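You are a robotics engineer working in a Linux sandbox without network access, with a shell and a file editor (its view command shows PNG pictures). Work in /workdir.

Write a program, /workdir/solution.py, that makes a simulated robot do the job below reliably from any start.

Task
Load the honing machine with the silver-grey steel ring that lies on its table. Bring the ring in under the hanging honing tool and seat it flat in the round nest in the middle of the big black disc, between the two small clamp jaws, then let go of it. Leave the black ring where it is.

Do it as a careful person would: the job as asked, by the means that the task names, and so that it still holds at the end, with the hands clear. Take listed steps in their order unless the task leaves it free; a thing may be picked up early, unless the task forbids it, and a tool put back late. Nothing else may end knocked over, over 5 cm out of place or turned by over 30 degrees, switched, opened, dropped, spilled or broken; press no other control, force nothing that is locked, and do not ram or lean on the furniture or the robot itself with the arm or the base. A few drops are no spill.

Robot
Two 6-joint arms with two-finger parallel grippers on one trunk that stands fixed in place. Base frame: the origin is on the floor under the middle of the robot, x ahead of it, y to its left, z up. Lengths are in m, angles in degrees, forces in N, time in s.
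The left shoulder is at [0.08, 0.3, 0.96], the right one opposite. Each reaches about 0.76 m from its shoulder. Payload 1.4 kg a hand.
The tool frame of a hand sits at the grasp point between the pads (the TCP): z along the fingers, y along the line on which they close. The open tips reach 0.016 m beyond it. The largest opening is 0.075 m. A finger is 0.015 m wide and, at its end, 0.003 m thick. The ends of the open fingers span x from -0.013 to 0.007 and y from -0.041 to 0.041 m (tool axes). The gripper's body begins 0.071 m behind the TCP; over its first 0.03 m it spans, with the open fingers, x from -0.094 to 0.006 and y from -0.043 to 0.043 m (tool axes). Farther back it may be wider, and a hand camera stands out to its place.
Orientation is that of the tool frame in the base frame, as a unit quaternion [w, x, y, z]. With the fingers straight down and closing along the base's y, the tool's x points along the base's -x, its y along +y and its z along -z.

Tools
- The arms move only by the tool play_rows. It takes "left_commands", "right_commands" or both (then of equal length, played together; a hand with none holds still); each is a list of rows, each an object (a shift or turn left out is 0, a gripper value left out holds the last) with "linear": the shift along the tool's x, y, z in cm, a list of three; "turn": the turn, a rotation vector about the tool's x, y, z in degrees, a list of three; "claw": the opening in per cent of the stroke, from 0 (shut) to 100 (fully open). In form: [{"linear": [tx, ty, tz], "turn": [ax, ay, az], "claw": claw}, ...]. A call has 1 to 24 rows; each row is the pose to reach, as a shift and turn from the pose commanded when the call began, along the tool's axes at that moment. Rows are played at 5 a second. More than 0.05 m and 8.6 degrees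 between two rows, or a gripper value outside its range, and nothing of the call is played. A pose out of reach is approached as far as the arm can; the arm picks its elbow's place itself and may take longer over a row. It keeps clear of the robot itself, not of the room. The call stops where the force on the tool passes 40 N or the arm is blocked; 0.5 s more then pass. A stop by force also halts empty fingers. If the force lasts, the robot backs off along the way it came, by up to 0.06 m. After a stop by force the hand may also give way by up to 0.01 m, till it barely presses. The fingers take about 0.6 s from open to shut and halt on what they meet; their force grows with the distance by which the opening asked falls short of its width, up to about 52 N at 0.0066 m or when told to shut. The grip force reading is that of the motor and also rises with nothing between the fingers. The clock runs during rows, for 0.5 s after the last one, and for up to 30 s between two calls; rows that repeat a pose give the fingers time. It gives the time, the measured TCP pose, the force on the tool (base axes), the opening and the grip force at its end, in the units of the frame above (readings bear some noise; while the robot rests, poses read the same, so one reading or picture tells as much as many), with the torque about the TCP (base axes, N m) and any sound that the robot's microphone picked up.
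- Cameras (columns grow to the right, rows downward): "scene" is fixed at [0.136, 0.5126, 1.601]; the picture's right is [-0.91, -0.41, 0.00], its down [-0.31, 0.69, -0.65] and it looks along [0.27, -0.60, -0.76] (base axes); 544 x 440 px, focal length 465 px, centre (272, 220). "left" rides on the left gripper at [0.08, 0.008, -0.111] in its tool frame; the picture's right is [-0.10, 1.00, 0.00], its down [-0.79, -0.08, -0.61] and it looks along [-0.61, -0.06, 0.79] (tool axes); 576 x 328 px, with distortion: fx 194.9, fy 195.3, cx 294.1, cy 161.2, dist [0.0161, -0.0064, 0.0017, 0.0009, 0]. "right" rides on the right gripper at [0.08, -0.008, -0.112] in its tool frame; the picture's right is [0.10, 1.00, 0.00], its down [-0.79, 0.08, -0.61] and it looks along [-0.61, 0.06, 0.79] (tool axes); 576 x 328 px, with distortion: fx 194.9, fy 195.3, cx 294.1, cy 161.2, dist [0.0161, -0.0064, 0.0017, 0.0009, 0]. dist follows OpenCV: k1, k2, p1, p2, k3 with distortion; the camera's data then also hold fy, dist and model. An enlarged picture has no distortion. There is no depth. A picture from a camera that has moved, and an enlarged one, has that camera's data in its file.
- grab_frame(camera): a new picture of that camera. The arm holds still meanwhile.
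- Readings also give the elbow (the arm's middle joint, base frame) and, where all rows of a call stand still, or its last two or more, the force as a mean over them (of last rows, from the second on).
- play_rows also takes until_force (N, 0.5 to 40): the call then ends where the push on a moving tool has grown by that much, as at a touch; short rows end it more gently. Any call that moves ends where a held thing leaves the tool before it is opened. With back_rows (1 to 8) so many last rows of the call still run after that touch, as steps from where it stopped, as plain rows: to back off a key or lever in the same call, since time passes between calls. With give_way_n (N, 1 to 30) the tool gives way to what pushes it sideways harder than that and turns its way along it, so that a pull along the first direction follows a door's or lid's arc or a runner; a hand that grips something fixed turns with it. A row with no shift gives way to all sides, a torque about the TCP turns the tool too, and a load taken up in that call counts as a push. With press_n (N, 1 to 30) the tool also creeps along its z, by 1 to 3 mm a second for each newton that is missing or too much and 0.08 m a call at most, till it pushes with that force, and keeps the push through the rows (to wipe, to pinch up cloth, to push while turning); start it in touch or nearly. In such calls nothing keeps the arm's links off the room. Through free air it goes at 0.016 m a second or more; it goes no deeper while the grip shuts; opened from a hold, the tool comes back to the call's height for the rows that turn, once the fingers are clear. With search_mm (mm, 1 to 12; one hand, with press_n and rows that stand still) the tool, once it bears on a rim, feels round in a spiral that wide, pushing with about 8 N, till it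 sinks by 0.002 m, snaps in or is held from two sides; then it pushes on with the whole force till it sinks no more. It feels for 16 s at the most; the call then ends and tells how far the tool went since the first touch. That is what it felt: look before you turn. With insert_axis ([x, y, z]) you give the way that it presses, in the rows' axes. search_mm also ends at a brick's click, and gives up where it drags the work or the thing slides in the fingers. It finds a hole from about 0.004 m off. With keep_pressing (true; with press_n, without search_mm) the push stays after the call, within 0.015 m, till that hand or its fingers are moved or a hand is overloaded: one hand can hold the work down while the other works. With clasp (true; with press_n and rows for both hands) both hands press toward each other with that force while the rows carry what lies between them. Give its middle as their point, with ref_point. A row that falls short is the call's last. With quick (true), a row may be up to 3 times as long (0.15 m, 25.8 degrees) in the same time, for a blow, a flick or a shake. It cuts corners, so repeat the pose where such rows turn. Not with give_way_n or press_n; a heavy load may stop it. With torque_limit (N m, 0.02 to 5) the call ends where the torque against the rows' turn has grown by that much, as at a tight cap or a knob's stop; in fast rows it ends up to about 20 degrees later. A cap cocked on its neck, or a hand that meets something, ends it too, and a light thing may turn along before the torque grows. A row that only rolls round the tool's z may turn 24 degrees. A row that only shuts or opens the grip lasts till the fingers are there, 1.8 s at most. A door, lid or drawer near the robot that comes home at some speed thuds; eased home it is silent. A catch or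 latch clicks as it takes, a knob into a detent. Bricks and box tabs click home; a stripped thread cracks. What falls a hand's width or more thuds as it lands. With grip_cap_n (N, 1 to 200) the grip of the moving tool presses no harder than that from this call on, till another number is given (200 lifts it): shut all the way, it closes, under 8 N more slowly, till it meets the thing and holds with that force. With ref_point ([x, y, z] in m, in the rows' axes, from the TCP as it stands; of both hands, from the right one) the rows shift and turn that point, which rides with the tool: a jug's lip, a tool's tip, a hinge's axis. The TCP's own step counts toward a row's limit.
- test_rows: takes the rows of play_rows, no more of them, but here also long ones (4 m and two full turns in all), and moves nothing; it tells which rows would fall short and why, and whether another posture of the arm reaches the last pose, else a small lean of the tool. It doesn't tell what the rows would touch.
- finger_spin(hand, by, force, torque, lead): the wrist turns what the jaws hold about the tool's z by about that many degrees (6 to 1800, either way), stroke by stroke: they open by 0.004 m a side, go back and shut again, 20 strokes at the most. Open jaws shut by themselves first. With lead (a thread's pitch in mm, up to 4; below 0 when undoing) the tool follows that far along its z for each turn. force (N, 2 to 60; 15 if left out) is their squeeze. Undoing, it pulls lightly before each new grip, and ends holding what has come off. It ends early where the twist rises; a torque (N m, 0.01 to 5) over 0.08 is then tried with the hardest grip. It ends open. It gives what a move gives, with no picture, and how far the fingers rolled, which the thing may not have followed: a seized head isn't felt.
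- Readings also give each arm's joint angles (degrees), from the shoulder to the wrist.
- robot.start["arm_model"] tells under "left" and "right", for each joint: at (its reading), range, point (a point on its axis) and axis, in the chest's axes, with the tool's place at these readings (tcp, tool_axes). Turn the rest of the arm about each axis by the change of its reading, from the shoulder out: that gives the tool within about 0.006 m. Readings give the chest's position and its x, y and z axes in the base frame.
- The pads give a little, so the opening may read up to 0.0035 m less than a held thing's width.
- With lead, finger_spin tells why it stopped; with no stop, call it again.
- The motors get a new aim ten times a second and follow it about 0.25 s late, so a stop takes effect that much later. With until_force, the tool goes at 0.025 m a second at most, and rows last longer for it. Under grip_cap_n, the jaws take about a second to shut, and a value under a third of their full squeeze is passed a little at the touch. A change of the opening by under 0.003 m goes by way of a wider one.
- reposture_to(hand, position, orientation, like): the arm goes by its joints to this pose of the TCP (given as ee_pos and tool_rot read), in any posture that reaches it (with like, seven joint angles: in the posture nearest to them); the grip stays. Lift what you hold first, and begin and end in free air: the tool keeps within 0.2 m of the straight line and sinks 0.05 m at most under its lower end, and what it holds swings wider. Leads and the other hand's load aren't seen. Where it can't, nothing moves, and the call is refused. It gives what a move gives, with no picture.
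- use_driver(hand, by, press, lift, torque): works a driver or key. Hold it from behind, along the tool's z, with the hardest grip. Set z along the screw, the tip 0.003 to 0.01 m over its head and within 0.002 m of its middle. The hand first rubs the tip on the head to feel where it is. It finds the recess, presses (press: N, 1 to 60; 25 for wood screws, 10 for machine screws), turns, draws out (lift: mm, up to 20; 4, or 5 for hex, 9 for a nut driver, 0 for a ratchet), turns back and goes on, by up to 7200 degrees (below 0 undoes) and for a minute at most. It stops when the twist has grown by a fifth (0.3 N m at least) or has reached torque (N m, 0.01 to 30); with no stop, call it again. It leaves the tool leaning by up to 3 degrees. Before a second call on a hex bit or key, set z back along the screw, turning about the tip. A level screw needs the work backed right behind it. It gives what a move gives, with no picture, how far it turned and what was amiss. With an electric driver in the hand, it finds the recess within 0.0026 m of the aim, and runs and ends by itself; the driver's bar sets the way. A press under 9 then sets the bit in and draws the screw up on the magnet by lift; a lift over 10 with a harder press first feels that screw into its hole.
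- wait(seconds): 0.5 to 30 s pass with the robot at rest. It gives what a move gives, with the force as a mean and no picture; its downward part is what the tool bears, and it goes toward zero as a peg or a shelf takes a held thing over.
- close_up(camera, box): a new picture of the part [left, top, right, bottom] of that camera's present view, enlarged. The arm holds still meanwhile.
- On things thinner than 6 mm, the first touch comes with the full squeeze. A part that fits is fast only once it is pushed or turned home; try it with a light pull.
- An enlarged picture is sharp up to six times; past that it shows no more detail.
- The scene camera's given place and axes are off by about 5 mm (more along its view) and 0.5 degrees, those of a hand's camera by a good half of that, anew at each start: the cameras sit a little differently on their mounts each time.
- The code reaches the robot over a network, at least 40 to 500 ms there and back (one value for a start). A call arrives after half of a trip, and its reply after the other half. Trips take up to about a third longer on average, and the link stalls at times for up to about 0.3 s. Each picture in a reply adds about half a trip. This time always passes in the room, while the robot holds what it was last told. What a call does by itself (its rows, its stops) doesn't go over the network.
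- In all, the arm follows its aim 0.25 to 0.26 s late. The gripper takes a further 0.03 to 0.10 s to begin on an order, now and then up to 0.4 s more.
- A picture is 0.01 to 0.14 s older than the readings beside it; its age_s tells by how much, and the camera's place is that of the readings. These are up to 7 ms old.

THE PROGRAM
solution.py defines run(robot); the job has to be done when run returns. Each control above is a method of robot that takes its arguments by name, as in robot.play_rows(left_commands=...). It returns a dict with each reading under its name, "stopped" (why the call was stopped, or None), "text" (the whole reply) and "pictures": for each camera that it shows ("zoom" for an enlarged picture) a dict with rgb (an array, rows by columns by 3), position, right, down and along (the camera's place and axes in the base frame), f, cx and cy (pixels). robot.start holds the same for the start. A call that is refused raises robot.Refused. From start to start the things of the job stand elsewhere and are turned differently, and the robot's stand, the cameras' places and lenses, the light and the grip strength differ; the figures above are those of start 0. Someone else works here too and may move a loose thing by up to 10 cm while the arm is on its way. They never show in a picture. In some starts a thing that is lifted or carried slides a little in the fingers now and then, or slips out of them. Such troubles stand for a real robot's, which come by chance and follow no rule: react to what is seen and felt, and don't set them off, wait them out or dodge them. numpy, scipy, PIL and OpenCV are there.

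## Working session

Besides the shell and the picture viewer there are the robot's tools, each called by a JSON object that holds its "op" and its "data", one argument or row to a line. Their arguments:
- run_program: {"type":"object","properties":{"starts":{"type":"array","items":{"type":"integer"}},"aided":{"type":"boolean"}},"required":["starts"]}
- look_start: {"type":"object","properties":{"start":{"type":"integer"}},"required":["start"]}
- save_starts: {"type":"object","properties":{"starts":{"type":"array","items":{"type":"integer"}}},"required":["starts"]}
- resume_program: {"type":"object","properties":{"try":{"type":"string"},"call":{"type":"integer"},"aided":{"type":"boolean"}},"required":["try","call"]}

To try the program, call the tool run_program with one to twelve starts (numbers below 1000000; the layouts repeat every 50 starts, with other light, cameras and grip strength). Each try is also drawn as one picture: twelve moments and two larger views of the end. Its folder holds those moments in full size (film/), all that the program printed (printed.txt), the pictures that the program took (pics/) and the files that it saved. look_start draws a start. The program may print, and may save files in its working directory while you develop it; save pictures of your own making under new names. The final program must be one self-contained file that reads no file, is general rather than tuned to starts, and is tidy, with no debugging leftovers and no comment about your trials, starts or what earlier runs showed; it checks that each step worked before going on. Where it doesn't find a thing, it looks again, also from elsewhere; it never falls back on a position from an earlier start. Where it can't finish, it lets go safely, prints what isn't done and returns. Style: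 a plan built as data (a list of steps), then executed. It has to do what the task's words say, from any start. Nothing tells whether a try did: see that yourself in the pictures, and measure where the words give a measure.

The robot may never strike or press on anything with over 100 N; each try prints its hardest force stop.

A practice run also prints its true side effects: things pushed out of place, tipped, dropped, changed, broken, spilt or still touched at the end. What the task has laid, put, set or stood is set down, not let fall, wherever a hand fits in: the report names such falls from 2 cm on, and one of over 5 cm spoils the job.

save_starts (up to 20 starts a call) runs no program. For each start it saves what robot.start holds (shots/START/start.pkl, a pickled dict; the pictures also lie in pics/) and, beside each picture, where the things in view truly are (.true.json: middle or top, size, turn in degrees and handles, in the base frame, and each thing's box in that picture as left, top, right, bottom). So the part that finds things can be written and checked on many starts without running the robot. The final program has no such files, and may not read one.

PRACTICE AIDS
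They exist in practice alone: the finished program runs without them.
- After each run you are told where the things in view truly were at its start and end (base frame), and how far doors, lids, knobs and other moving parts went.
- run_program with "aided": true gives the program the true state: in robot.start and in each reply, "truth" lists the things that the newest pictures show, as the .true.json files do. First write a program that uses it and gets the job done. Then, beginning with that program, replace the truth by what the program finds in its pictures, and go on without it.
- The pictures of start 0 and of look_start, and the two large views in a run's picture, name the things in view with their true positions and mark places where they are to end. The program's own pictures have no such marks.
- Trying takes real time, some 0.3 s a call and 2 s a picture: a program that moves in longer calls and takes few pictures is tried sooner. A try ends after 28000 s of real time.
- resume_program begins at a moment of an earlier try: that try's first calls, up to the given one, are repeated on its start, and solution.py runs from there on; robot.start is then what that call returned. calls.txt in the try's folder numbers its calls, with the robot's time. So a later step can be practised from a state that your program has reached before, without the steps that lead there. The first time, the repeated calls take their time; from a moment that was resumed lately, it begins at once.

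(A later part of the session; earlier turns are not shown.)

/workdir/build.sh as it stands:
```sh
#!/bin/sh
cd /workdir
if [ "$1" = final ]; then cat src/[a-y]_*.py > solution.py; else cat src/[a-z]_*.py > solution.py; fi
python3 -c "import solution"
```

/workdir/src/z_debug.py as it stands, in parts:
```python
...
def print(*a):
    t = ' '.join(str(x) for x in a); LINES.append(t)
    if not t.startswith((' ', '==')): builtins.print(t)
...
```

{"op": "run_program", "data": {
  "starts": [30,31,32,33,34,35,36,37,38,39]
}}

```text
start 30: the program ran to its end; ended at 61 s after 33 calls; force stops 0; side effects: none; picture: runs/027_start30/film.png
truly, at the start (base frame, m): raw ring middle [0.451, -0.003, 0.871], turned 0.0 degrees; honing nest top [0.68, 0.07, 0.89], turned -90.0 degrees; master ring middle [0.484, 0.187, 0.871], turned -90.0 degrees; clamp jaw middle [0.68, 0.139, 0.909], slid to -0.0 (shut 0.0, open 0.022); clamp jaw middle [0.68, 0.001, 0.909], slid to -0.0 (shut 0.0, open 0.022)
truly, at the end (base frame, m): raw ring middle [0.68, 0.07, 0.901], turned 1.0 degrees; honing nest top [0.68, 0.07, 0.89], turned -90.0 degrees; master ring middle [0.484, 0.187, 0.871], turned -90.0 degrees; clamp jaw middle [0.68, 0.139, 0.909], slid to -0.0 (shut 0.0, open 0.022); clamp jaw middle [0.68, 0.001, 0.909], slid to -0.0 (shut 0.0, open 0.022); honing mandrel middle [0.68, 0.07, 1.196], turned to 0.0 degrees (shut 0.0, open 360.0)
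truly, parts that move: clamp jaw slides from 0 (shut) to 22 (open) mm: -0 at the start, -0 to -0 on the way, -0 at the end; honing mandrel turns from 0 (shut) to 360 (open) degrees: 0 at the start, 0 to 0 on the way, 0 at the end
Done: the ring lies flat in the nest.

start 31: the program ran to its end; ended at 52 s after 29 calls; force stops 0; side effects: none; picture: runs/027_start31/film.png
truly, at the start (base frame, m): raw ring middle [0.483, -0.055, 0.871], turned 149.0 degrees; honing nest top [0.68, 0.02, 0.89], turned -90.0 degrees; master ring middle [0.51, 0.156, 0.871], turned -90.0 degrees; clamp jaw middle [0.68, 0.089, 0.909], slid to -0.0 (shut 0.0, open 0.022); clamp jaw middle [0.68, -0.049, 0.909], slid to -0.0 (shut 0.0, open 0.022)
truly, at the end (base frame, m): raw ring middle [0.679, 0.02, 0.901], turned 160.0 degrees; honing nest top [0.68, 0.02, 0.89], turned -90.0 degrees; master ring middle [0.51, 0.156, 0.871], turned -90.0 degrees; clamp jaw middle [0.68, 0.089, 0.909], slid to -0.0 (shut 0.0, open 0.022); clamp jaw middle [0.68, -0.049, 0.909], slid to -0.0 (shut 0.0, open 0.022); honing mandrel middle [0.68, 0.02, 1.196], turned to 0.0 degrees (shut 0.0, open 360.0)
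truly, parts that move: clamp jaw slides from 0 (shut) to 22 (open) mm: -0 at the start, -0 to -0 on the way, -0 at the end; honing mandrel turns from 0 (shut) to 360 (open) degrees: 0 at the start, 0 to 0 on the way, 0 at the end
Done: the ring lies flat in the nest.

start 32: the program ran to its end; ended at 58 s after 31 calls; force stops 0; side effects: none; picture: runs/027_start32/film.png
truly, at the start (base frame, m): raw ring middle [0.469, -0.071, 0.871], turned 77.0 degrees; honing nest top [0.68, 0.02, 0.89], turned -90.0 degrees; master ring middle [0.51, 0.17, 0.871], turned -90.0 degrees; clamp jaw middle [0.68, 0.089, 0.909], slid to -0.0 (shut 0.0, open 0.022); clamp jaw middle [0.68, -0.049, 0.909], slid to -0.0 (shut 0.0, open 0.022)
truly, at the end (base frame, m): raw ring middle [0.679, 0.02, 0.901], turned 101.0 degrees; honing nest top [0.68, 0.02, 0.89], turned -90.0 degrees; master ring middle [0.51, 0.17, 0.871], turned -90.0 degrees; clamp jaw middle [0.68, 0.089, 0.909], slid to -0.0 (shut 0.0, open 0.022); clamp jaw middle [0.68, -0.049, 0.909], slid to -0.0 (shut 0.0, open 0.022); honing mandrel middle [0.68, 0.02, 1.196], turned to 0.0 degrees (shut 0.0, open 360.0)
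truly, parts that move: clamp jaw slides from 0 (shut) to 22 (open) mm: -0 at the start, -0 to -0 on the way, -0 at the end; honing mandrel turns from 0 (shut) to 360 (open) degrees: 0 at the start, 0 to 0 on the way, 0 at the end
Done: the ring lies flat in the nest.

start 33: the program ran to its end; ended at 66 s after 33 calls; force stops 0; side effects: none; picture: runs/027_start33/film.png
truly, at the start (base frame, m): raw ring middle [0.48, -0.013, 0.871], turned 48.0 degrees; honing nest top [0.68, 0.07, 0.89], turned -90.0 degrees; master ring middle [0.488, 0.187, 0.871], turned -90.0 degrees; clamp jaw middle [0.68, 0.139, 0.909], slid to -0.0 (shut 0.0, open 0.022); clamp jaw middle [0.68, 0.001, 0.909], slid to -0.0 (shut 0.0, open 0.022)
truly, at the end (base frame, m): raw ring middle [0.68, 0.069, 0.901], turned 67.0 degrees; honing nest top [0.68, 0.07, 0.89], turned -90.0 degrees; master ring middle [0.488, 0.187, 0.871], turned -90.0 degrees; clamp jaw middle [0.68, 0.139, 0.909], slid to -0.0 (shut 0.0, open 0.022); clamp jaw middle [0.68, 0.001, 0.909], slid to -0.0 (shut 0.0, open 0.022); honing mandrel middle [0.68, 0.07, 1.196], turned to 0.0 degrees (shut 0.0, open 360.0)
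truly, parts that move: clamp jaw slides from 0 (shut) to 22 (open) mm: -0 at the start, -0 to -0 on the way, -0 at the end; honing mandrel turns from 0 (shut) to 360 (open) degrees: 0 at the start, 0 to 0 on the way, 0 at the end
Done: the ring lies flat in the nest.

start 34: the program ran to its end; ended at 57 s after 31 calls; force stops 0; side effects: none; picture: runs/027_start34/film.png
truly, at the start (base frame, m): raw ring middle [0.485, -0.059, 0.871], turned -82.0 degrees; honing nest top [0.68, 0.02, 0.89], turned -90.0 degrees; master ring middle [0.482, 0.137, 0.871], turned -90.0 degrees; clamp jaw middle [0.68, 0.089, 0.909], slid to -0.0 (shut 0.0, open 0.022); clamp jaw middle [0.68, -0.049, 0.909], slid to -0.0 (shut 0.0, open 0.022)
truly, at the end (base frame, m): raw ring middle [0.679, 0.021, 0.901], turned -61.0 degrees; honing nest top [0.68, 0.02, 0.89], turned -90.0 degrees; master ring middle [0.482, 0.137, 0.871], turned -90.0 degrees; clamp jaw middle [0.68, 0.089, 0.909], slid to -0.0 (shut 0.0, open 0.022); clamp jaw middle [0.68, -0.049, 0.909], slid to -0.0 (shut 0.0, open 0.022); honing mandrel middle [0.68, 0.02, 1.196], turned to 0.0 degrees (shut 0.0, open 360.0)
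truly, parts that move: clamp jaw slides from 0 (shut) to 22 (open) mm: -0 at the start, -0 to -0 on the way, -0 at the end; honing mandrel turns from 0 (shut) to 360 (open) degrees: 0 at the start, 0 to 0 on the way, 0 at the end
Done: the ring lies flat in the nest.

start 35: the program ran to its end; ended at 60 s after 34 calls; force stops 0; side effects: none; picture: runs/027_start35/film.png
truly, at the start (base frame, m): raw ring middle [0.471, -0.013, 0.871], turned -104.0 degrees; honing nest top [0.68, 0.07, 0.89], turned -90.0 degrees; master ring middle [0.51, 0.216, 0.871], turned -90.0 degrees; clamp jaw middle [0.68, 0.139, 0.909], slid to -0.0 (shut 0.0, open 0.022); clamp jaw middle [0.68, 0.001, 0.909], slid to -0.0 (shut 0.0, open 0.022)
truly, at the end (base frame, m): raw ring middle [0.678, 0.07, 0.901], turned -85.0 degrees; honing nest top [0.68, 0.07, 0.89], turned -90.0 degrees; master ring middle [0.51, 0.216, 0.871], turned -90.0 degrees; clamp jaw middle [0.68, 0.139, 0.909], slid to -0.0 (shut 0.0, open 0.022); clamp jaw middle [0.68, 0.001, 0.909], slid to -0.0 (shut 0.0, open 0.022); honing mandrel middle [0.68, 0.07, 1.196], turned to 0.0 degrees (shut 0.0, open 360.0)
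truly, parts that move: clamp jaw slides from 0 (shut) to 22 (open) mm: -0 at the start, -0 to -0 on the way, -0 at the end; honing mandrel turns from 0 (shut) to 360 (open) degrees: 0 at the start, 0 to 0 on the way, 0 at the end
Done: the ring lies flat in the nest.

start 36: the program ran to its end; ended at 60 s after 34 calls; force stops 0; side effects: none; picture: runs/027_start36/film.png
truly, at the start (base frame, m): raw ring middle [0.424, -0.075, 0.871], turned -159.0 degrees; honing nest top [0.63, -0.03, 0.89], turned -90.0 degrees; master ring middle [0.46, 0.112, 0.871], turned -90.0 degrees; clamp jaw middle [0.63, -0.099, 0.909], slid to -0.0 (shut 0.0, open 0.022); clamp jaw middle [0.63, 0.039, 0.909], slid to -0.0 (shut 0.0, open 0.022)
truly, at the end (base frame, m): raw ring middle [0.63, -0.03, 0.901], turned -169.0 degrees; honing nest top [0.63, -0.03, 0.89], turned -90.0 degrees; master ring middle [0.46, 0.112, 0.871], turned -90.0 degrees; clamp jaw middle [0.63, -0.099, 0.909], slid to -0.0 (shut 0.0, open 0.022); clamp jaw middle [0.63, 0.039, 0.909], slid to -0.0 (shut 0.0, open 0.022); honing mandrel middle [0.63, -0.03, 1.196], turned to 0.0 degrees (shut 0.0, open 360.0)
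truly, parts that move: clamp jaw slides from 0 (shut) to 22 (open) mm: -0 at the start, -0 to -0 on the way, -0 at the end; honing mandrel turns from 0 (shut) to 360 (open) degrees: 0 at the start, 0 to 0 on the way, 0 at the end
Done: the ring lies flat in the nest.

start 37: the program ran to its end; ended at 59 s after 31 calls; force stops 0; side effects: none; picture: runs/027_start37/film.png
truly, at the start (base frame, m): raw ring middle [0.48, -0.101, 0.871], turned 152.0 degrees; honing nest top [0.68, -0.03, 0.89], turned -90.0 degrees; master ring middle [0.51, 0.113, 0.871], turned -90.0 degrees; clamp jaw middle [0.68, -0.099, 0.909], slid to -0.0 (shut 0.0, open 0.022); clamp jaw middle [0.68, 0.039, 0.909], slid to -0.0 (shut 0.0, open 0.022)
truly, at the end (base frame, m): raw ring middle [0.68, -0.031, 0.901], turned 144.0 degrees; honing nest top [0.68, -0.03, 0.89], turned -90.0 degrees; master ring middle [0.51, 0.113, 0.871], turned -90.0 degrees; clamp jaw middle [0.68, -0.099, 0.909], slid to -0.0 (shut 0.0, open 0.022); clamp jaw middle [0.68, 0.039, 0.909], slid to -0.0 (shut 0.0, open 0.022); honing mandrel middle [0.68, -0.03, 1.196], turned to 0.0 degrees (shut 0.0, open 360.0)
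truly, parts that move: clamp jaw slides from 0 (shut) to 22 (open) mm: -0 at the start, -0 to -0 on the way, -0 at the end; honing mandrel turns from 0 (shut) to 360 (open) degrees: 0 at the start, 0 to 0 on the way, 0 at the end
Done: the ring lies flat in the nest.

start 38: the program ran to its end; ended at 55 s after 33 calls; force stops 0; side effects: none; picture: runs/027_start38/film.png
truly, at the start (base frame, m): raw ring middle [0.459, 0.016, 0.871], turned -152.0 degrees; honing nest top [0.68, 0.07, 0.89], turned -90.0 degrees; master ring middle [0.479, 0.187, 0.871], turned -90.0 degrees; clamp jaw middle [0.68, 0.139, 0.909], slid to -0.0 (shut 0.0, open 0.022); clamp jaw middle [0.68, 0.001, 0.909], slid to -0.0 (shut 0.0, open 0.022)
truly, at the end (base frame, m): raw ring middle [0.679, 0.071, 0.901], turned -144.0 degrees; honing nest top [0.68, 0.07, 0.89], turned -90.0 degrees; master ring middle [0.479, 0.187, 0.871], turned -90.0 degrees; clamp jaw middle [0.68, 0.139, 0.909], slid to -0.0 (shut 0.0, open 0.022); clamp jaw middle [0.68, 0.001, 0.909], slid to -0.0 (shut 0.0, open 0.022); honing mandrel middle [0.68, 0.07, 1.196], turned to 0.0 degrees (shut 0.0, open 360.0)
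truly, parts that move: clamp jaw slides from 0 (shut) to 22 (open) mm: -0 at the start, -0 to -0 on the way, -0 at the end; honing mandrel turns from 0 (shut) to 360 (open) degrees: 0 at the start, 0 to 0 on the way, 0 at the end
Done: the ring lies flat in the nest.

start 39: the program ran to its end; ended at 57 s after 31 calls; force stops 0; side effects: none; picture: runs/027_start39/film.png
truly, at the start (base frame, m): raw ring middle [0.466, -0.07, 0.871], turned 115.0 degrees; honing nest top [0.68, -0.03, 0.89], turned -90.0 degrees; master ring middle [0.51, 0.128, 0.871], turned -90.0 degrees; clamp jaw middle [0.68, -0.099, 0.909], slid to -0.0 (shut 0.0, open 0.022); clamp jaw middle [0.68, 0.039, 0.909], slid to -0.0 (shut 0.0, open 0.022)
truly, at the end (base frame, m): raw ring middle [0.68, -0.031, 0.901], turned 105.0 degrees; honing nest top [0.68, -0.03, 0.89], turned -90.0 degrees; master ring middle [0.51, 0.128, 0.871], turned -90.0 degrees; clamp jaw middle [0.68, -0.099, 0.909], slid to -0.0 (shut 0.0, open 0.022); clamp jaw middle [0.68, 0.039, 0.909], slid to -0.0 (shut 0.0, open 0.022); honing mandrel middle [0.68, -0.03, 1.196], turned to 0.0 degrees (shut 0.0, open 360.0)
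truly, parts that move: clamp jaw slides from 0 (shut) to 22 (open) mm: -0 at the start, -0 to -0 on the way, -0 at the end; honing mandrel turns from 0 (shut) to 360 (open) degrees: 0 at the start, 0 to 0 on the way, 0 at the end
Done: the ring lies flat in the nest.
```

```bash
cd /workdir; python3 - <<'E'
import glob,re,pickle,numpy as np
n=0
for f in sorted(glob.glob('runs/0[12]*/log.pkl')):
    try: L=pickle.load(open(f,'rb'))
    except Exception as e: continue
    for name in ('raw ring','master ring'):
        P=[]
        for l in L:
            if l['tag'].startswith(('check the h','grip','bring')) : break
            for t in l.get('truth') or []:
                if t['name']==name: P.append((l['tag'],np.array(t['centre'])))
        if P:
            n+= name=='raw ring'
            d=max(np.linalg.norm(p-P[0][1]) for _,p in P)
            if d>0.004: print(f,name,round(d,3),[(t,p.round(3).tolist()) for t,p in P][:8])
print(n)
E
ls runs/027_start30/pics | head -40
```

```text
runs/021_start14/log.pkl raw ring 0.012 [('find the nest', [0.456, 0.031, 0.871]), ('choose the arm', [0.456, 0.031, 0.871]), ('look over the table', [0.456, 0.031, 0.871]), ('look over the table', [0.456, 0.031, 0.871]), ('line up with the ring', [0.456, 0.031, 0.871]), ('line up with the ring', [0.456, 0.031, 0.871]), ('look over the table', [0.465, 0.023, 0.871]), ('look over the table', [0.465, 0.023, 0.871])]
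95
000_left.json
000_left.png
000_right.json
000_right.png
000_scene.json
000_scene.png
001_scene.json
001_scene.png
002_zoom.json
002_zoom.png
007_left.json
007_left.png
008_zoom.json
008_zoom.png
011_zoom.json
011_zoom.png
013_zoom.json
013_zoom.png
020_zoom.json
020_zoom.png
022_zoom.json
022_zoom.png
025_zoom.json
025_zoom.png
027_zoom.json
027_zoom.png
030_zoom.json
030_zoom.png
032_zoom.json
032_zoom.png
040_zoom.json
040_zoom.png
```

```bash
cd /workdir; cat > last.py <<'E'
import sys,glob,cv2,numpy as np
ims=[]
for d in sorted(glob.glob(f'runs/{sys.argv[1]}_start*')):
    im=cv2.imread(sorted(glob.glob(d+'/pics/*_zoom.png'))[-1])[::-1,::-1]
    im=cv2.resize(np.ascontiguousarray(im),(432,246),interpolation=cv2.INTER_AREA); cv2.putText(im,d.split('start')[1],(5,20),0,.7,(0,255,255),2); ims.append(im)
while len(ims)%4: ims.append(ims[0]*0)
cv2.imwrite('m1.png',np.vstack([np.hstack(ims[i:i+4]) for i in range(0,len(ims),4)]))
E
python3 last.py 027
```

```text
(no output)
```

View /workdir/m1.png

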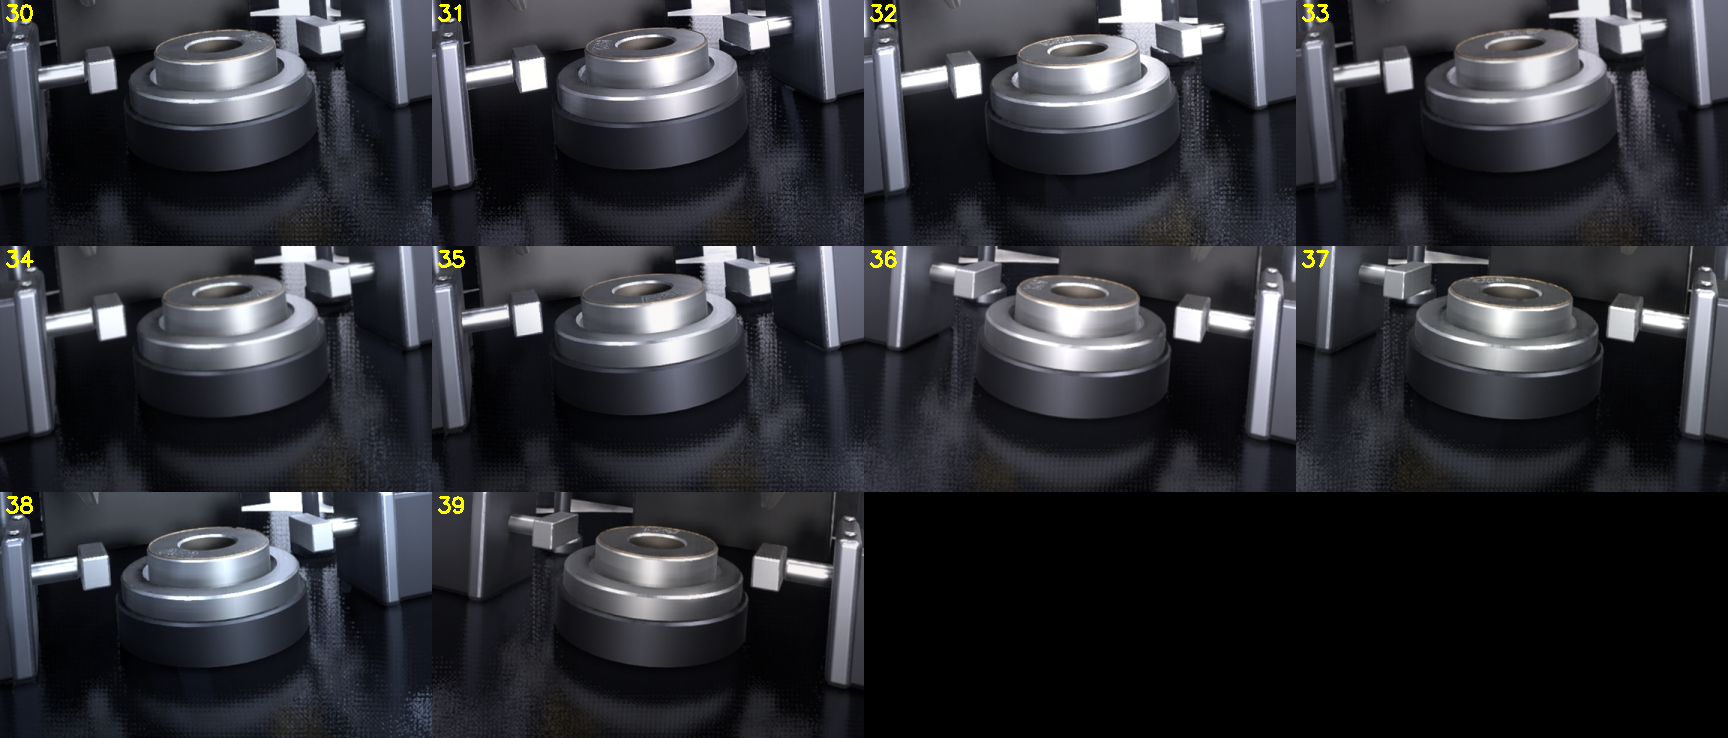

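{"op": "run_program", "data": {
  "starts": [40,41,42,43,44,45,46,47,48,49]
}}

```text
start 40: the program ran to its end; ended at 74 s after 45 calls; force stops 0; side effects: raw ring is still touched; picture: runs/028_start40/film.png
truly, at the start (base frame, m): raw ring middle [0.455, 0.015, 0.871], turned -23.0 degrees; honing nest top [0.68, 0.07, 0.89], turned -90.0 degrees; master ring middle [0.477, 0.187, 0.871], turned -90.0 degrees; clamp jaw middle [0.68, 0.139, 0.909], slid to -0.0 (shut 0.0, open 0.022); clamp jaw middle [0.68, 0.001, 0.909], slid to -0.0 (shut 0.0, open 0.022)
truly, at the end (base frame, m): raw ring middle [0.634, 0.082, 0.915], turned -25.0 degrees; honing nest top [0.68, 0.07, 0.89], turned -90.0 degrees; clamp jaw middle [0.68, 0.139, 0.909], slid to -0.0 (shut 0.0, open 0.022); clamp jaw middle [0.68, 0.001, 0.909], slid to -0.0 (shut 0.0, open 0.022); master ring middle [0.477, 0.187, 0.871], turned -90.0 degrees; honing mandrel middle [0.68, 0.07, 1.196], turned to 0.0 degrees (shut 0.0, open 360.0)
truly, parts that move: clamp jaw slides from 0 (shut) to 22 (open) mm: -0 at the start, -0 to -0 on the way, -0 at the end; honing mandrel turns from 0 (shut) to 360 (open) degrees: 0 at the start, 0 to 0 on the way, 0 at the end
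bring the ring before the nest: the ring and the nest are not both seen
bring the ring before the nest: the ring and the nest are not both seen
centre the ring over the nest: the arm was stopped (stopped in row 9 (left hand): the arm was blocked; the commanded pose is now the measured one)
free the hand: the arm was stopped (stopped in row 6 (left hand): the arm was blocked; the commanded pose is now the measured one)
free the hand: the arm was stopped (stopped in row 6 (left hand): the arm was blocked; the commanded pose is now the measured one)
free the hand: the arm was stopped (stopped in row 6 (left hand): the arm was blocked; the commanded pose is now the measured one)
free the hand: the arm was stopped (stopped in row 5 (left hand): the arm was blocked; the commanded pose is now the measured one)
free the hand: the arm was stopped (stopped in row 4 (left hand): the arm was blocked; the commanded pose is now the measured one)
free the hand: the arm was stopped (stopped in row 6 (left hand): the arm was blocked; the commanded pose is now the measured one)
letting go: the arm was stopped (stopped in row 4 (left hand): the arm was blocked; the commanded pose is now the measured one)
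letting go: the arm was stopped (stopped in row 6 (left hand): the arm was blocked; the commanded pose is now the measured one)
letting go: the arm was stopped (stopped in row 4 (left hand): the arm was blocked; the commanded pose is now the measured one)
Not done: free the hand; look over the table; line up with the ring; grip the ring; lift the ring; check the hold; bring the ring before the nest; bring the ring under the tool; centre the ring over the nest; lower the ring into the nest; let go; check the seat; withdraw

start 41: the program ran to its end; ended at 61 s after 31 calls; force stops 0; side effects: none; picture: runs/028_start41/film.png
truly, at the start (base frame, m): raw ring middle [0.53, 0.023, 0.871], turned -146.0 degrees; honing nest top [0.73, 0.07, 0.89], turned -90.0 degrees; master ring middle [0.56, 0.229, 0.871], turned -90.0 degrees; clamp jaw middle [0.73, 0.139, 0.909], slid to -0.0 (shut 0.0, open 0.022); clamp jaw middle [0.73, 0.001, 0.909], slid to -0.0 (shut 0.0, open 0.022)
truly, at the end (base frame, m): raw ring middle [0.73, 0.071, 0.901], turned -132.0 degrees; honing nest top [0.73, 0.07, 0.89], turned -90.0 degrees; master ring middle [0.56, 0.229, 0.871], turned -90.0 degrees; clamp jaw middle [0.73, 0.139, 0.909], slid to -0.0 (shut 0.0, open 0.022); clamp jaw middle [0.73, 0.001, 0.909], slid to -0.0 (shut 0.0, open 0.022); honing mandrel middle [0.73, 0.07, 1.196], turned to 0.0 degrees (shut 0.0, open 360.0)
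truly, parts that move: clamp jaw slides from 0 (shut) to 22 (open) mm: -0 at the start, -0 to -0 on the way, -0 at the end; honing mandrel turns from 0 (shut) to 360 (open) degrees: 0 at the start, 0 to 0 on the way, 0 at the end
Done: the ring lies flat in the nest.

start 42: the program ran to its end; ended at 58 s after 35 calls; force stops 0; side effects: none; picture: runs/028_start42/film.png
truly, at the start (base frame, m): raw ring middle [0.459, -0.05, 0.871], turned 60.0 degrees; honing nest top [0.68, 0.02, 0.89], turned -90.0 degrees; master ring middle [0.483, 0.137, 0.871], turned -90.0 degrees; clamp jaw middle [0.68, 0.089, 0.909], slid to -0.0 (shut 0.0, open 0.022); clamp jaw middle [0.68, -0.049, 0.909], slid to -0.0 (shut 0.0, open 0.022)
truly, at the end (base frame, m): raw ring middle [0.68, 0.02, 0.901], turned 72.0 degrees; honing nest top [0.68, 0.02, 0.89], turned -90.0 degrees; master ring middle [0.483, 0.137, 0.871], turned -90.0 degrees; clamp jaw middle [0.68, 0.089, 0.909], slid to -0.0 (shut 0.0, open 0.022); clamp jaw middle [0.68, -0.049, 0.909], slid to -0.0 (shut 0.0, open 0.022); honing mandrel middle [0.68, 0.02, 1.196], turned to 0.0 degrees (shut 0.0, open 360.0)
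truly, parts that move: clamp jaw slides from 0 (shut) to 22 (open) mm: -0 at the start, -0 to -0 on the way, -0 at the end; honing mandrel turns from 0 (shut) to 360 (open) degrees: 0 at the start, 0 to 0 on the way, 0 at the end
Done: the ring lies flat in the nest.

start 43: the program ran to its end; ended at 60 s after 33 calls; force stops 0; side effects: none; picture: runs/028_start43/film.png
truly, at the start (base frame, m): raw ring middle [0.482, -0.07, 0.871], turned -90.0 degrees; honing nest top [0.68, -0.03, 0.89], turned -90.0 degrees; master ring middle [0.51, 0.127, 0.871], turned -90.0 degrees; clamp jaw middle [0.68, -0.099, 0.909], slid to -0.0 (shut 0.0, open 0.022); clamp jaw middle [0.68, 0.039, 0.909], slid to -0.0 (shut 0.0, open 0.022)
truly, at the end (base frame, m): raw ring middle [0.679, -0.031, 0.901], turned -99.0 degrees; honing nest top [0.68, -0.03, 0.89], turned -90.0 degrees; master ring middle [0.51, 0.127, 0.871], turned -90.0 degrees; clamp jaw middle [0.68, -0.099, 0.909], slid to -0.0 (shut 0.0, open 0.022); clamp jaw middle [0.68, 0.039, 0.909], slid to -0.0 (shut 0.0, open 0.022); honing mandrel middle [0.68, -0.03, 1.196], turned to 0.0 degrees (shut 0.0, open 360.0)
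truly, parts that move: clamp jaw slides from 0 (shut) to 22 (open) mm: -0 at the start, -0 to -0 on the way, -0 at the end; honing mandrel turns from 0 (shut) to 360 (open) degrees: 0 at the start, 0 to 0 on the way, 0 at the end
Done: the ring lies flat in the nest.

start 44: the program ran to its end; ended at 55 s after 31 calls; force stops 0; side effects: none; picture: runs/028_start44/film.png
truly, at the start (base frame, m): raw ring middle [0.528, -0.008, 0.871], turned 122.0 degrees; honing nest top [0.73, 0.07, 0.89], turned -90.0 degrees; master ring middle [0.56, 0.224, 0.871], turned -90.0 degrees; clamp jaw middle [0.73, 0.139, 0.909], slid to -0.0 (shut 0.0, open 0.022); clamp jaw middle [0.73, 0.001, 0.909], slid to -0.0 (shut 0.0, open 0.022)
truly, at the end (base frame, m): raw ring middle [0.731, 0.071, 0.901], turned 139.0 degrees; honing nest top [0.73, 0.07, 0.89], turned -90.0 degrees; master ring middle [0.56, 0.224, 0.871], turned -90.0 degrees; clamp jaw middle [0.73, 0.139, 0.909], slid to -0.0 (shut 0.0, open 0.022); clamp jaw middle [0.73, 0.001, 0.909], slid to -0.0 (shut 0.0, open 0.022); honing mandrel middle [0.73, 0.07, 1.196], turned to 0.0 degrees (shut 0.0, open 360.0)
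truly, parts that move: clamp jaw slides from 0 (shut) to 22 (open) mm: -0 at the start, -0 to -0 on the way, -0 at the end; honing mandrel turns from 0 (shut) to 360 (open) degrees: 0 at the start, 0 to 0 on the way, 0 at the end
Done: the ring lies flat in the nest.

start 45: the program ran to its end; ended at 60 s after 33 calls; force stops 0; side effects: none; picture: runs/028_start45/film.png
truly, at the start (base frame, m): raw ring middle [0.518, -0.121, 0.871], turned 63.0 degrees; honing nest top [0.73, -0.03, 0.89], turned -90.0 degrees; master ring middle [0.56, 0.109, 0.871], turned -90.0 degrees; clamp jaw middle [0.73, -0.099, 0.909], slid to -0.0 (shut 0.0, open 0.022); clamp jaw middle [0.73, 0.039, 0.909], slid to -0.0 (shut 0.0, open 0.022)
truly, at the end (base frame, m): raw ring middle [0.73, -0.03, 0.901], turned 66.0 degrees; honing nest top [0.73, -0.03, 0.89], turned -90.0 degrees; master ring middle [0.56, 0.109, 0.871], turned -90.0 degrees; clamp jaw middle [0.73, -0.099, 0.909], slid to -0.0 (shut 0.0, open 0.022); clamp jaw middle [0.73, 0.039, 0.909], slid to -0.0 (shut 0.0, open 0.022); honing mandrel middle [0.73, -0.03, 1.196], turned to 0.0 degrees (shut 0.0, open 360.0)
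truly, parts that move: clamp jaw slides from 0 (shut) to 22 (open) mm: -0 at the start, -0 to -0 on the way, -0 at the end; honing mandrel turns from 0 (shut) to 360 (open) degrees: 0 at the start, 0 to 0 on the way, 0 at the end
Done: the ring lies flat in the nest.

start 46: the program ran to its end; ended at 66 s after 33 calls; force stops 0; side effects: none; picture: runs/028_start46/film.png
truly, at the start (base frame, m): raw ring middle [0.479, -0.063, 0.871], turned -73.0 degrees; honing nest top [0.68, 0.02, 0.89], turned -90.0 degrees; master ring middle [0.51, 0.17, 0.871], turned -90.0 degrees; clamp jaw middle [0.68, 0.089, 0.909], slid to -0.0 (shut 0.0, open 0.022); clamp jaw middle [0.68, -0.049, 0.909], slid to -0.0 (shut 0.0, open 0.022)
truly, at the end (base frame, m): raw ring middle [0.68, 0.02, 0.901], turned -50.0 degrees; honing nest top [0.68, 0.02, 0.89], turned -90.0 degrees; master ring middle [0.51, 0.17, 0.871], turned -90.0 degrees; clamp jaw middle [0.68, 0.089, 0.909], slid to -0.0 (shut 0.0, open 0.022); clamp jaw middle [0.68, -0.049, 0.909], slid to -0.0 (shut 0.0, open 0.022); honing mandrel middle [0.68, 0.02, 1.196], turned to 0.0 degrees (shut 0.0, open 360.0)
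truly, parts that move: clamp jaw slides from 0 (shut) to 22 (open) mm: -0 at the start, -0 to -0 on the way, -0 at the end; honing mandrel turns from 0 (shut) to 360 (open) degrees: 0 at the start, 0 to 0 on the way, 0 at the end
Done: the ring lies flat in the nest.

start 47: the program ran to its end; ended at 64 s after 33 calls; force stops 0; side effects: none; picture: runs/028_start47/film.png
truly, at the start (base frame, m): raw ring middle [0.492, -0.078, 0.871], turned 155.0 degrees; honing nest top [0.68, 0.02, 0.89], turned -90.0 degrees; master ring middle [0.485, 0.137, 0.871], turned -90.0 degrees; clamp jaw middle [0.68, 0.089, 0.909], slid to -0.0 (shut 0.0, open 0.022); clamp jaw middle [0.68, -0.049, 0.909], slid to -0.0 (shut 0.0, open 0.022)
truly, at the end (base frame, m): raw ring middle [0.68, 0.021, 0.901], turned 152.0 degrees; honing nest top [0.68, 0.02, 0.89], turned -90.0 degrees; master ring middle [0.485, 0.137, 0.871], turned -90.0 degrees; clamp jaw middle [0.68, 0.089, 0.909], slid to -0.0 (shut 0.0, open 0.022); clamp jaw middle [0.68, -0.049, 0.909], slid to -0.0 (shut 0.0, open 0.022); honing mandrel middle [0.68, 0.02, 1.196], turned to 0.0 degrees (shut 0.0, open 360.0)
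truly, parts that move: clamp jaw slides from 0 (shut) to 22 (open) mm: -0 at the start, -0 to -0 on the way, -0 at the end; honing mandrel turns from 0 (shut) to 360 (open) degrees: 0 at the start, 0 to 0 on the way, 0 at the end
Done: the ring lies flat in the nest.

start 48: the program ran to its end; ended at 60 s after 33 calls; force stops 0; side effects: none; picture: runs/028_start48/film.png
truly, at the start (base frame, m): raw ring middle [0.466, -0.057, 0.871], turned -108.0 degrees; honing nest top [0.68, 0.02, 0.89], turned -90.0 degrees; clamp jaw middle [0.68, 0.089, 0.909], slid to -0.0 (shut 0.0, open 0.022); clamp jaw middle [0.68, -0.049, 0.909], slid to -0.0 (shut 0.0, open 0.022)
truly, at the end (base frame, m): raw ring middle [0.679, 0.021, 0.901], turned -86.0 degrees; honing nest top [0.68, 0.02, 0.89], turned -90.0 degrees; master ring middle [0.51, 0.177, 0.871], turned -90.0 degrees; clamp jaw middle [0.68, 0.089, 0.909], slid to -0.0 (shut 0.0, open 0.022); clamp jaw middle [0.68, -0.049, 0.909], slid to -0.0 (shut 0.0, open 0.022); honing mandrel middle [0.68, 0.02, 1.196], turned to 0.0 degrees (shut 0.0, open 360.0)
truly, parts that move: clamp jaw slides from 0 (shut) to 22 (open) mm: -0 at the start, -0 to -0 on the way, -0 at the end; honing mandrel turns from 0 (shut) to 360 (open) degrees: 0 at the start, 0 to 0 on the way, 0 at the end
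Done: the ring lies flat in the nest.

start 49: the program ran to its end; ended at 72 s after 33 calls; force stops 0; side effects: none; picture: runs/028_start49/film.png
truly, at the start (base frame, m): raw ring middle [0.531, -0.02, 0.871], turned -159.0 degrees; honing nest top [0.73, 0.02, 0.89], turned -90.0 degrees; master ring middle [0.56, 0.137, 0.871], turned -90.0 degrees; clamp jaw middle [0.73, 0.089, 0.909], slid to -0.0 (shut 0.0, open 0.022); clamp jaw middle [0.73, -0.049, 0.909], slid to -0.0 (shut 0.0, open 0.022)
truly, at the end (base frame, m): raw ring middle [0.728, 0.019, 0.901], turned -157.0 degrees; honing nest top [0.73, 0.02, 0.89], turned -90.0 degrees; master ring middle [0.56, 0.137, 0.871], turned -90.0 degrees; clamp jaw middle [0.73, 0.089, 0.909], slid to -0.0 (shut 0.0, open 0.022); clamp jaw middle [0.73, -0.049, 0.909], slid to -0.0 (shut 0.0, open 0.022); honing mandrel middle [0.73, 0.02, 1.196], turned to 0.0 degrees (shut 0.0, open 360.0)
truly, parts that move: clamp jaw slides from 0 (shut) to 22 (open) mm: -0 at the start, -0 to -0 on the way, -0 at the end; honing mandrel turns from 0 (shut) to 360 (open) degrees: 0 at the start, 0 to 0 on the way, 0 at the end
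Done: the ring lies flat in the nest.
```

View /workdir/runs/028_start40/film.png

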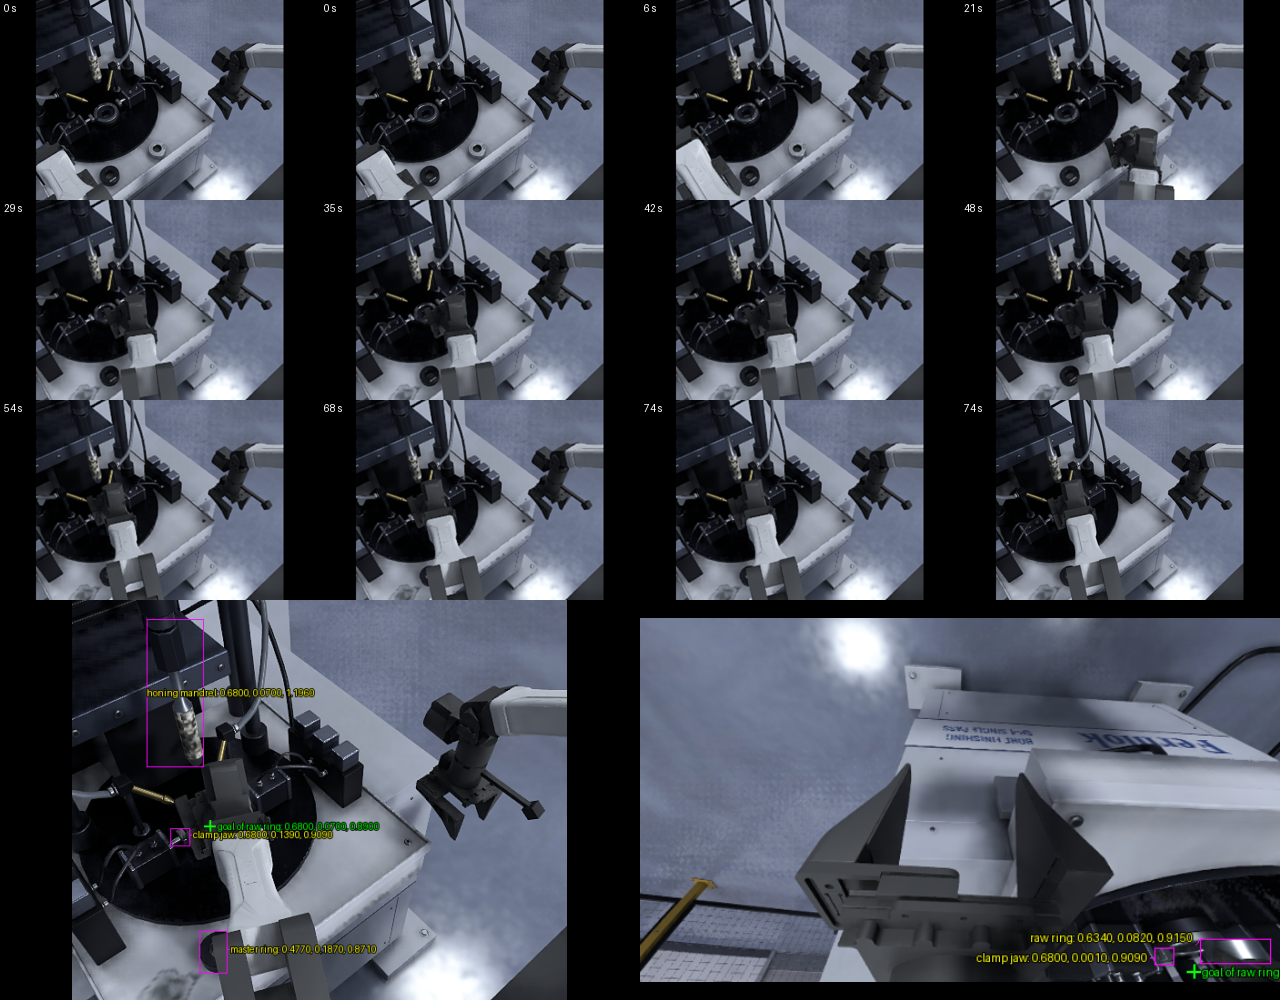

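```bash
cd /workdir; cat runs/028_start40/calls.txt | tr '\n' ';'; ls runs/028_start40/pics/*.png; python3 - <<'E'
import glob,cv2,numpy as np
ims=[]
for f in sorted(glob.glob('runs/028_start40/pics/*.png'))[4:]:
    im=cv2.imread(f)[::-1,::-1]
    im=cv2.resize(np.ascontiguousarray(im),(576,328),interpolation=cv2.INTER_AREA); cv2.putText(im,f.split('/')[-1],(5,20),0,.6,(0,255,255),2); ims.append(im)
while len(ims)%3: ims.append(ims[0]*0)
cv2.imwrite('m1.png',np.vstack([np.hstack(ims[i:i+3]) for i in range(0,len(ims),3)]))
E
./build.sh
```

```text
1 0.1 s grab_frame;2 0.6 s close_up;3 3.9 s play_rows;4 6.5 s play_rows;5 9.7 s play_rows;6 9.8 s grab_frame;7 10.4 s close_up;8 14.2 s play_rows;9 14.2 s close_up;10 16.0 s play_rows;11 16.1 s close_up;12 19.1 s play_rows;13 20.6 s play_rows;14 22.4 s play_rows;15 24.6 s play_rows;16 24.7 s close_up;17 28.9 s play_rows;18 28.9 s close_up;19 31.4 s wait;20 31.5 s close_up;21 33.7 s wait;22 35.1 s play_rows;23 35.2 s close_up;24 36.8 s play_rows;25 36.9 s close_up;26 39.4 s wait;27 39.4 s close_up;28 41.8 s wait;29 43.1 s play_rows;30 43.2 s close_up;31 44.8 s play_rows;32 44.9 s close_up;33 47.5 s play_rows;34 51.1 s play_rows;35 51.2 s close_up;36 54.4 s play_rows;37 56.7 s play_rows;38 59.0 s play_rows;39 61.3 s play_rows;40 63.4 s play_rows;41 65.3 s play_rows;42 67.6 s play_rows;43 69.5 s play_rows;44 71.7 s play_rows;45 73.6 s play_rows;runs/028_start40/pics/000_left.png
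runs/028_start40/pics/000_right.png
runs/028_start40/pics/000_scene.png
runs/028_start40/pics/001_scene.png
runs/028_start40/pics/002_zoom.png
runs/028_start40/pics/007_left.png
runs/028_start40/pics/008_zoom.png
runs/028_start40/pics/011_zoom.png
runs/028_start40/pics/013_zoom.png
runs/028_start40/pics/019_zoom.png
runs/028_start40/pics/022_zoom.png
runs/028_start40/pics/024_zoom.png
runs/028_start40/pics/028_zoom.png
runs/028_start40/pics/030_zoom.png
runs/028_start40/pics/032_zoom.png
runs/028_start40/pics/036_zoom.png
runs/028_start40/pics/038_zoom.png
runs/028_start40/pics/042_zoom.png
```

View /workdir/m1.png

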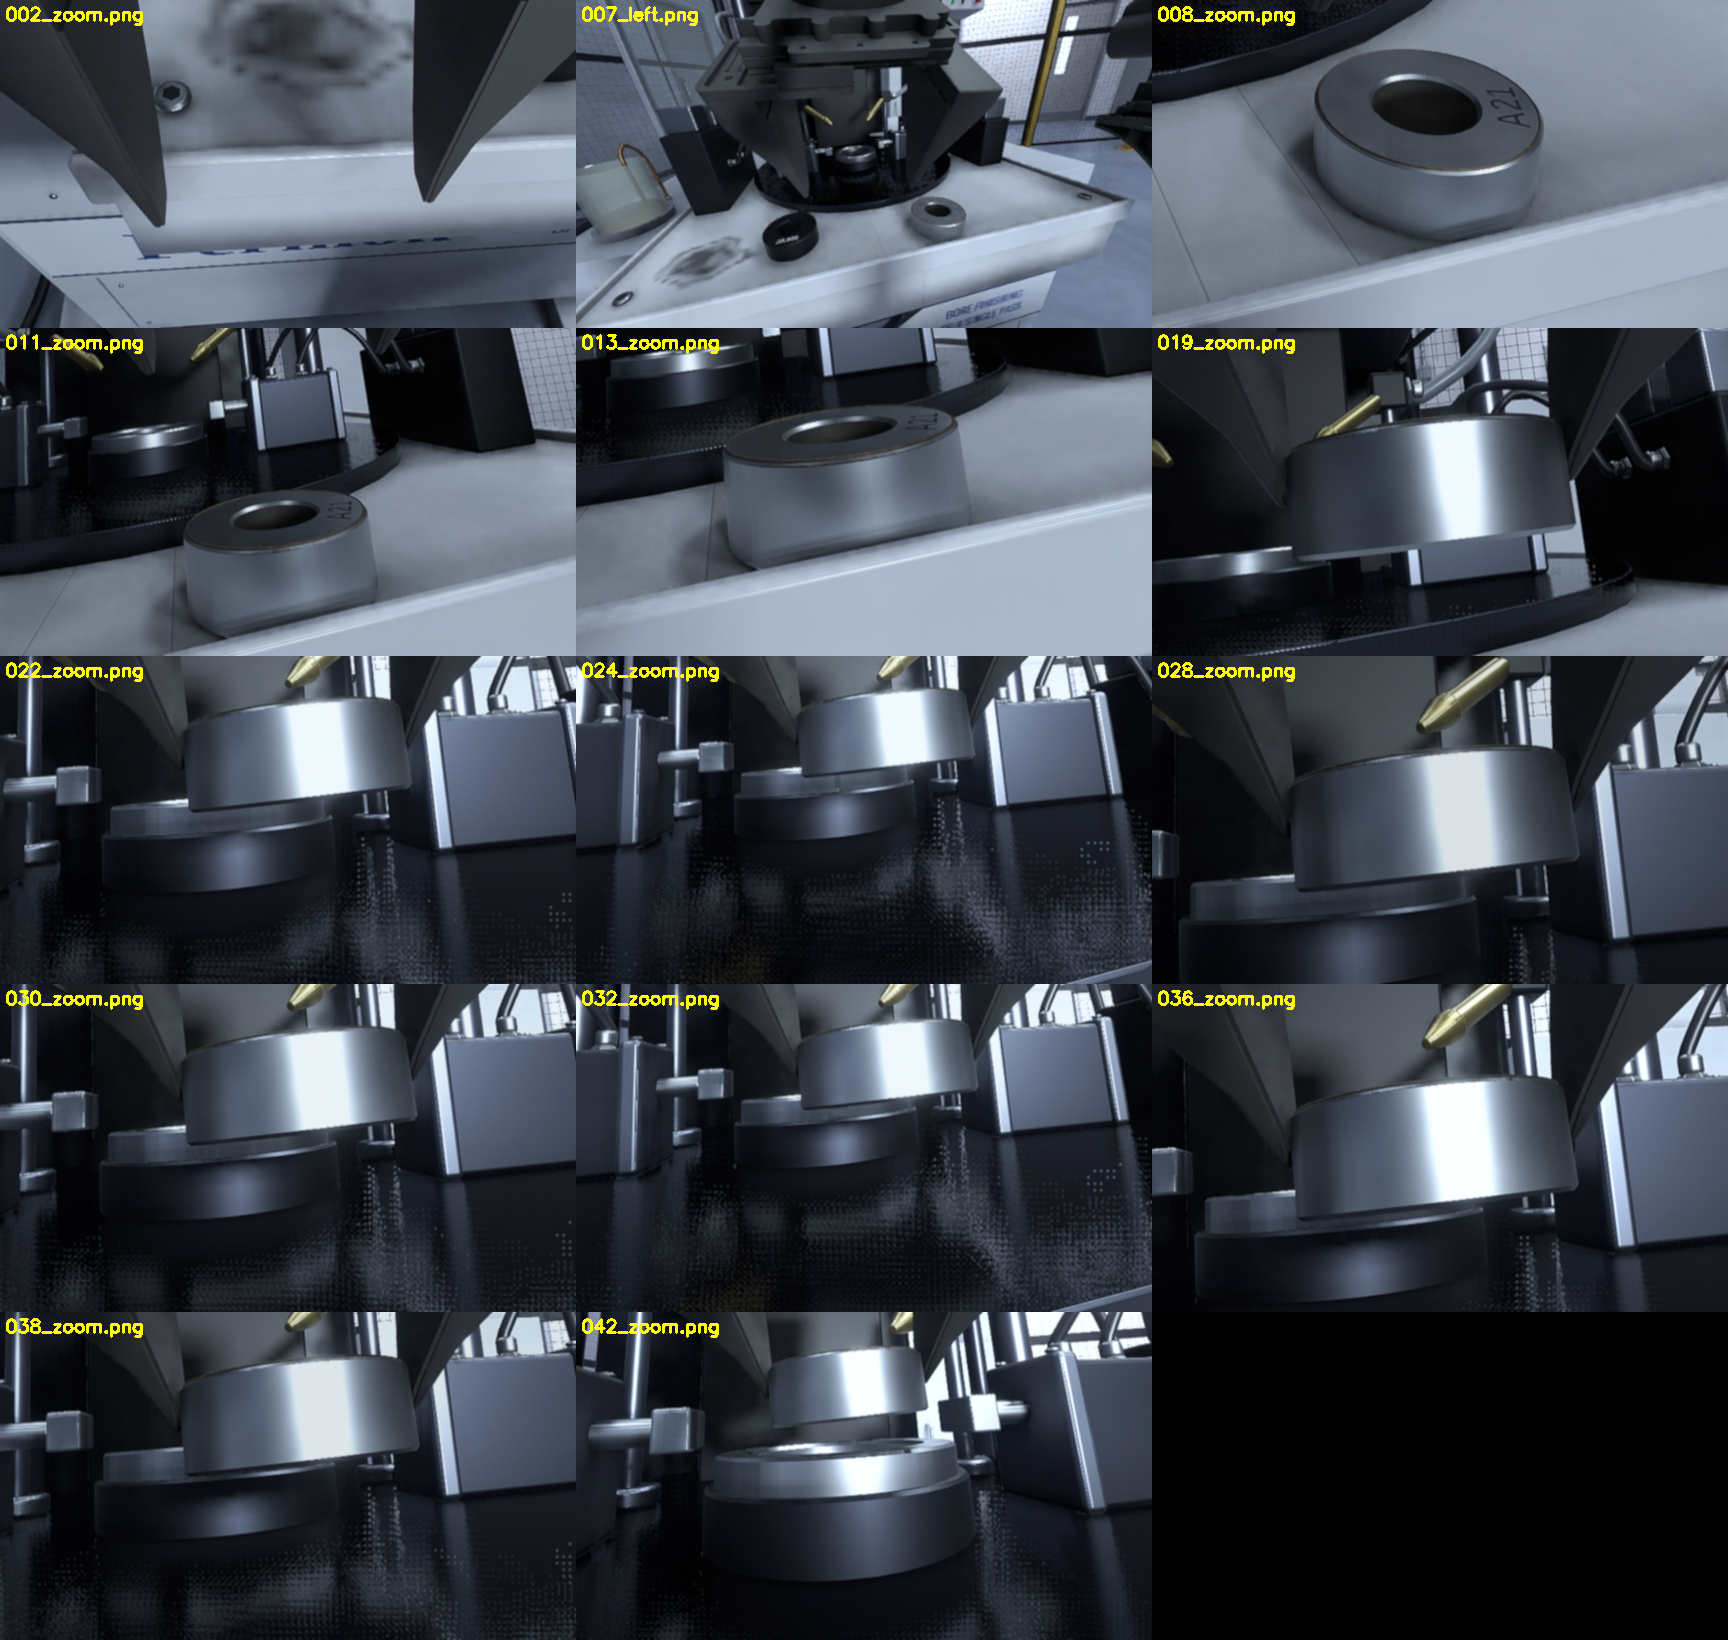

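{"op": "run_program", "data": {
  "starts": [40],
  "aided": true
}}

```text
start 40: the program ran to its end; ended at 89 s after 44 calls; force stops 0; side effects: raw ring is still touched; picture: runs/029_start40/film.png
truly, at the start (base frame, m): raw ring middle [0.455, 0.015, 0.871], turned -23.0 degrees; honing nest top [0.68, 0.07, 0.89], turned -90.0 degrees; master ring middle [0.477, 0.187, 0.871], turned -90.0 degrees; clamp jaw middle [0.68, 0.139, 0.909], slid to -0.0 (shut 0.0, open 0.022); clamp jaw middle [0.68, 0.001, 0.909], slid to -0.0 (shut 0.0, open 0.022)
truly, at the end (base frame, m): raw ring middle [0.477, -0.014, 0.901], turned -43.0 degrees; honing nest top [0.68, 0.07, 0.89], turned -90.0 degrees; master ring middle [0.477, 0.187, 0.871], turned -90.0 degrees; clamp jaw middle [0.68, 0.001, 0.909], slid to -0.0 (shut 0.0, open 0.022); clamp jaw middle [0.68, 0.139, 0.909], slid to -0.0 (shut 0.0, open 0.022); honing mandrel middle [0.68, 0.07, 1.196], turned to 0.0 degrees (shut 0.0, open 360.0)
truly, parts that move: clamp jaw slides from 0 (shut) to 22 (open) mm: -0 at the start, -0 to -0 on the way, -0 at the end; honing mandrel turns from 0 (shut) to 360 (open) degrees: 0 at the start, 0 to 0 on the way, 0 at the end
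centre the ring over the nest: the arm was stopped (stopped in row 15 (left hand): the arm was blocked; the commanded pose is now the measured one)
free the hand: the arm was stopped (stopped in row 6 (left hand): the arm was blocked; the commanded pose is now the measured one)
free the hand: the arm was stopped (stopped in row 5 (left hand): the arm was blocked; the commanded pose is now the measured one)
free the hand: the arm was stopped (stopped in row 5 (left hand): the arm was blocked; the commanded pose is now the measured one)
free the hand: the arm was stopped (stopped in row 4 (left hand): the arm was blocked; the commanded pose is now the measured one)
free the hand: the arm was stopped (stopped in row 5 (left hand): the arm was blocked; the commanded pose is now the measured one)
free the hand: the arm was stopped (stopped in row 13 (left hand): the arm was blocked; the commanded pose is now the measured one)
letting go: the arm was stopped (stopped in row 9 (left hand): the arm was blocked; the commanded pose is now the measured one)
letting go: the arm was stopped (stopped in row 16 (left hand): the arm was blocked; the commanded pose is now the measured one)
letting go: the arm was stopped (stopped in row 5 (left hand): the arm was blocked; the commanded pose is now the measured one)
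Not done: free the hand; look over the table; line up with the ring; grip the ring; lift the ring; check the hold; bring the ring before the nest; bring the ring under the tool; centre the ring over the nest; lower the ring into the nest; let go; check the seat; withdraw
```

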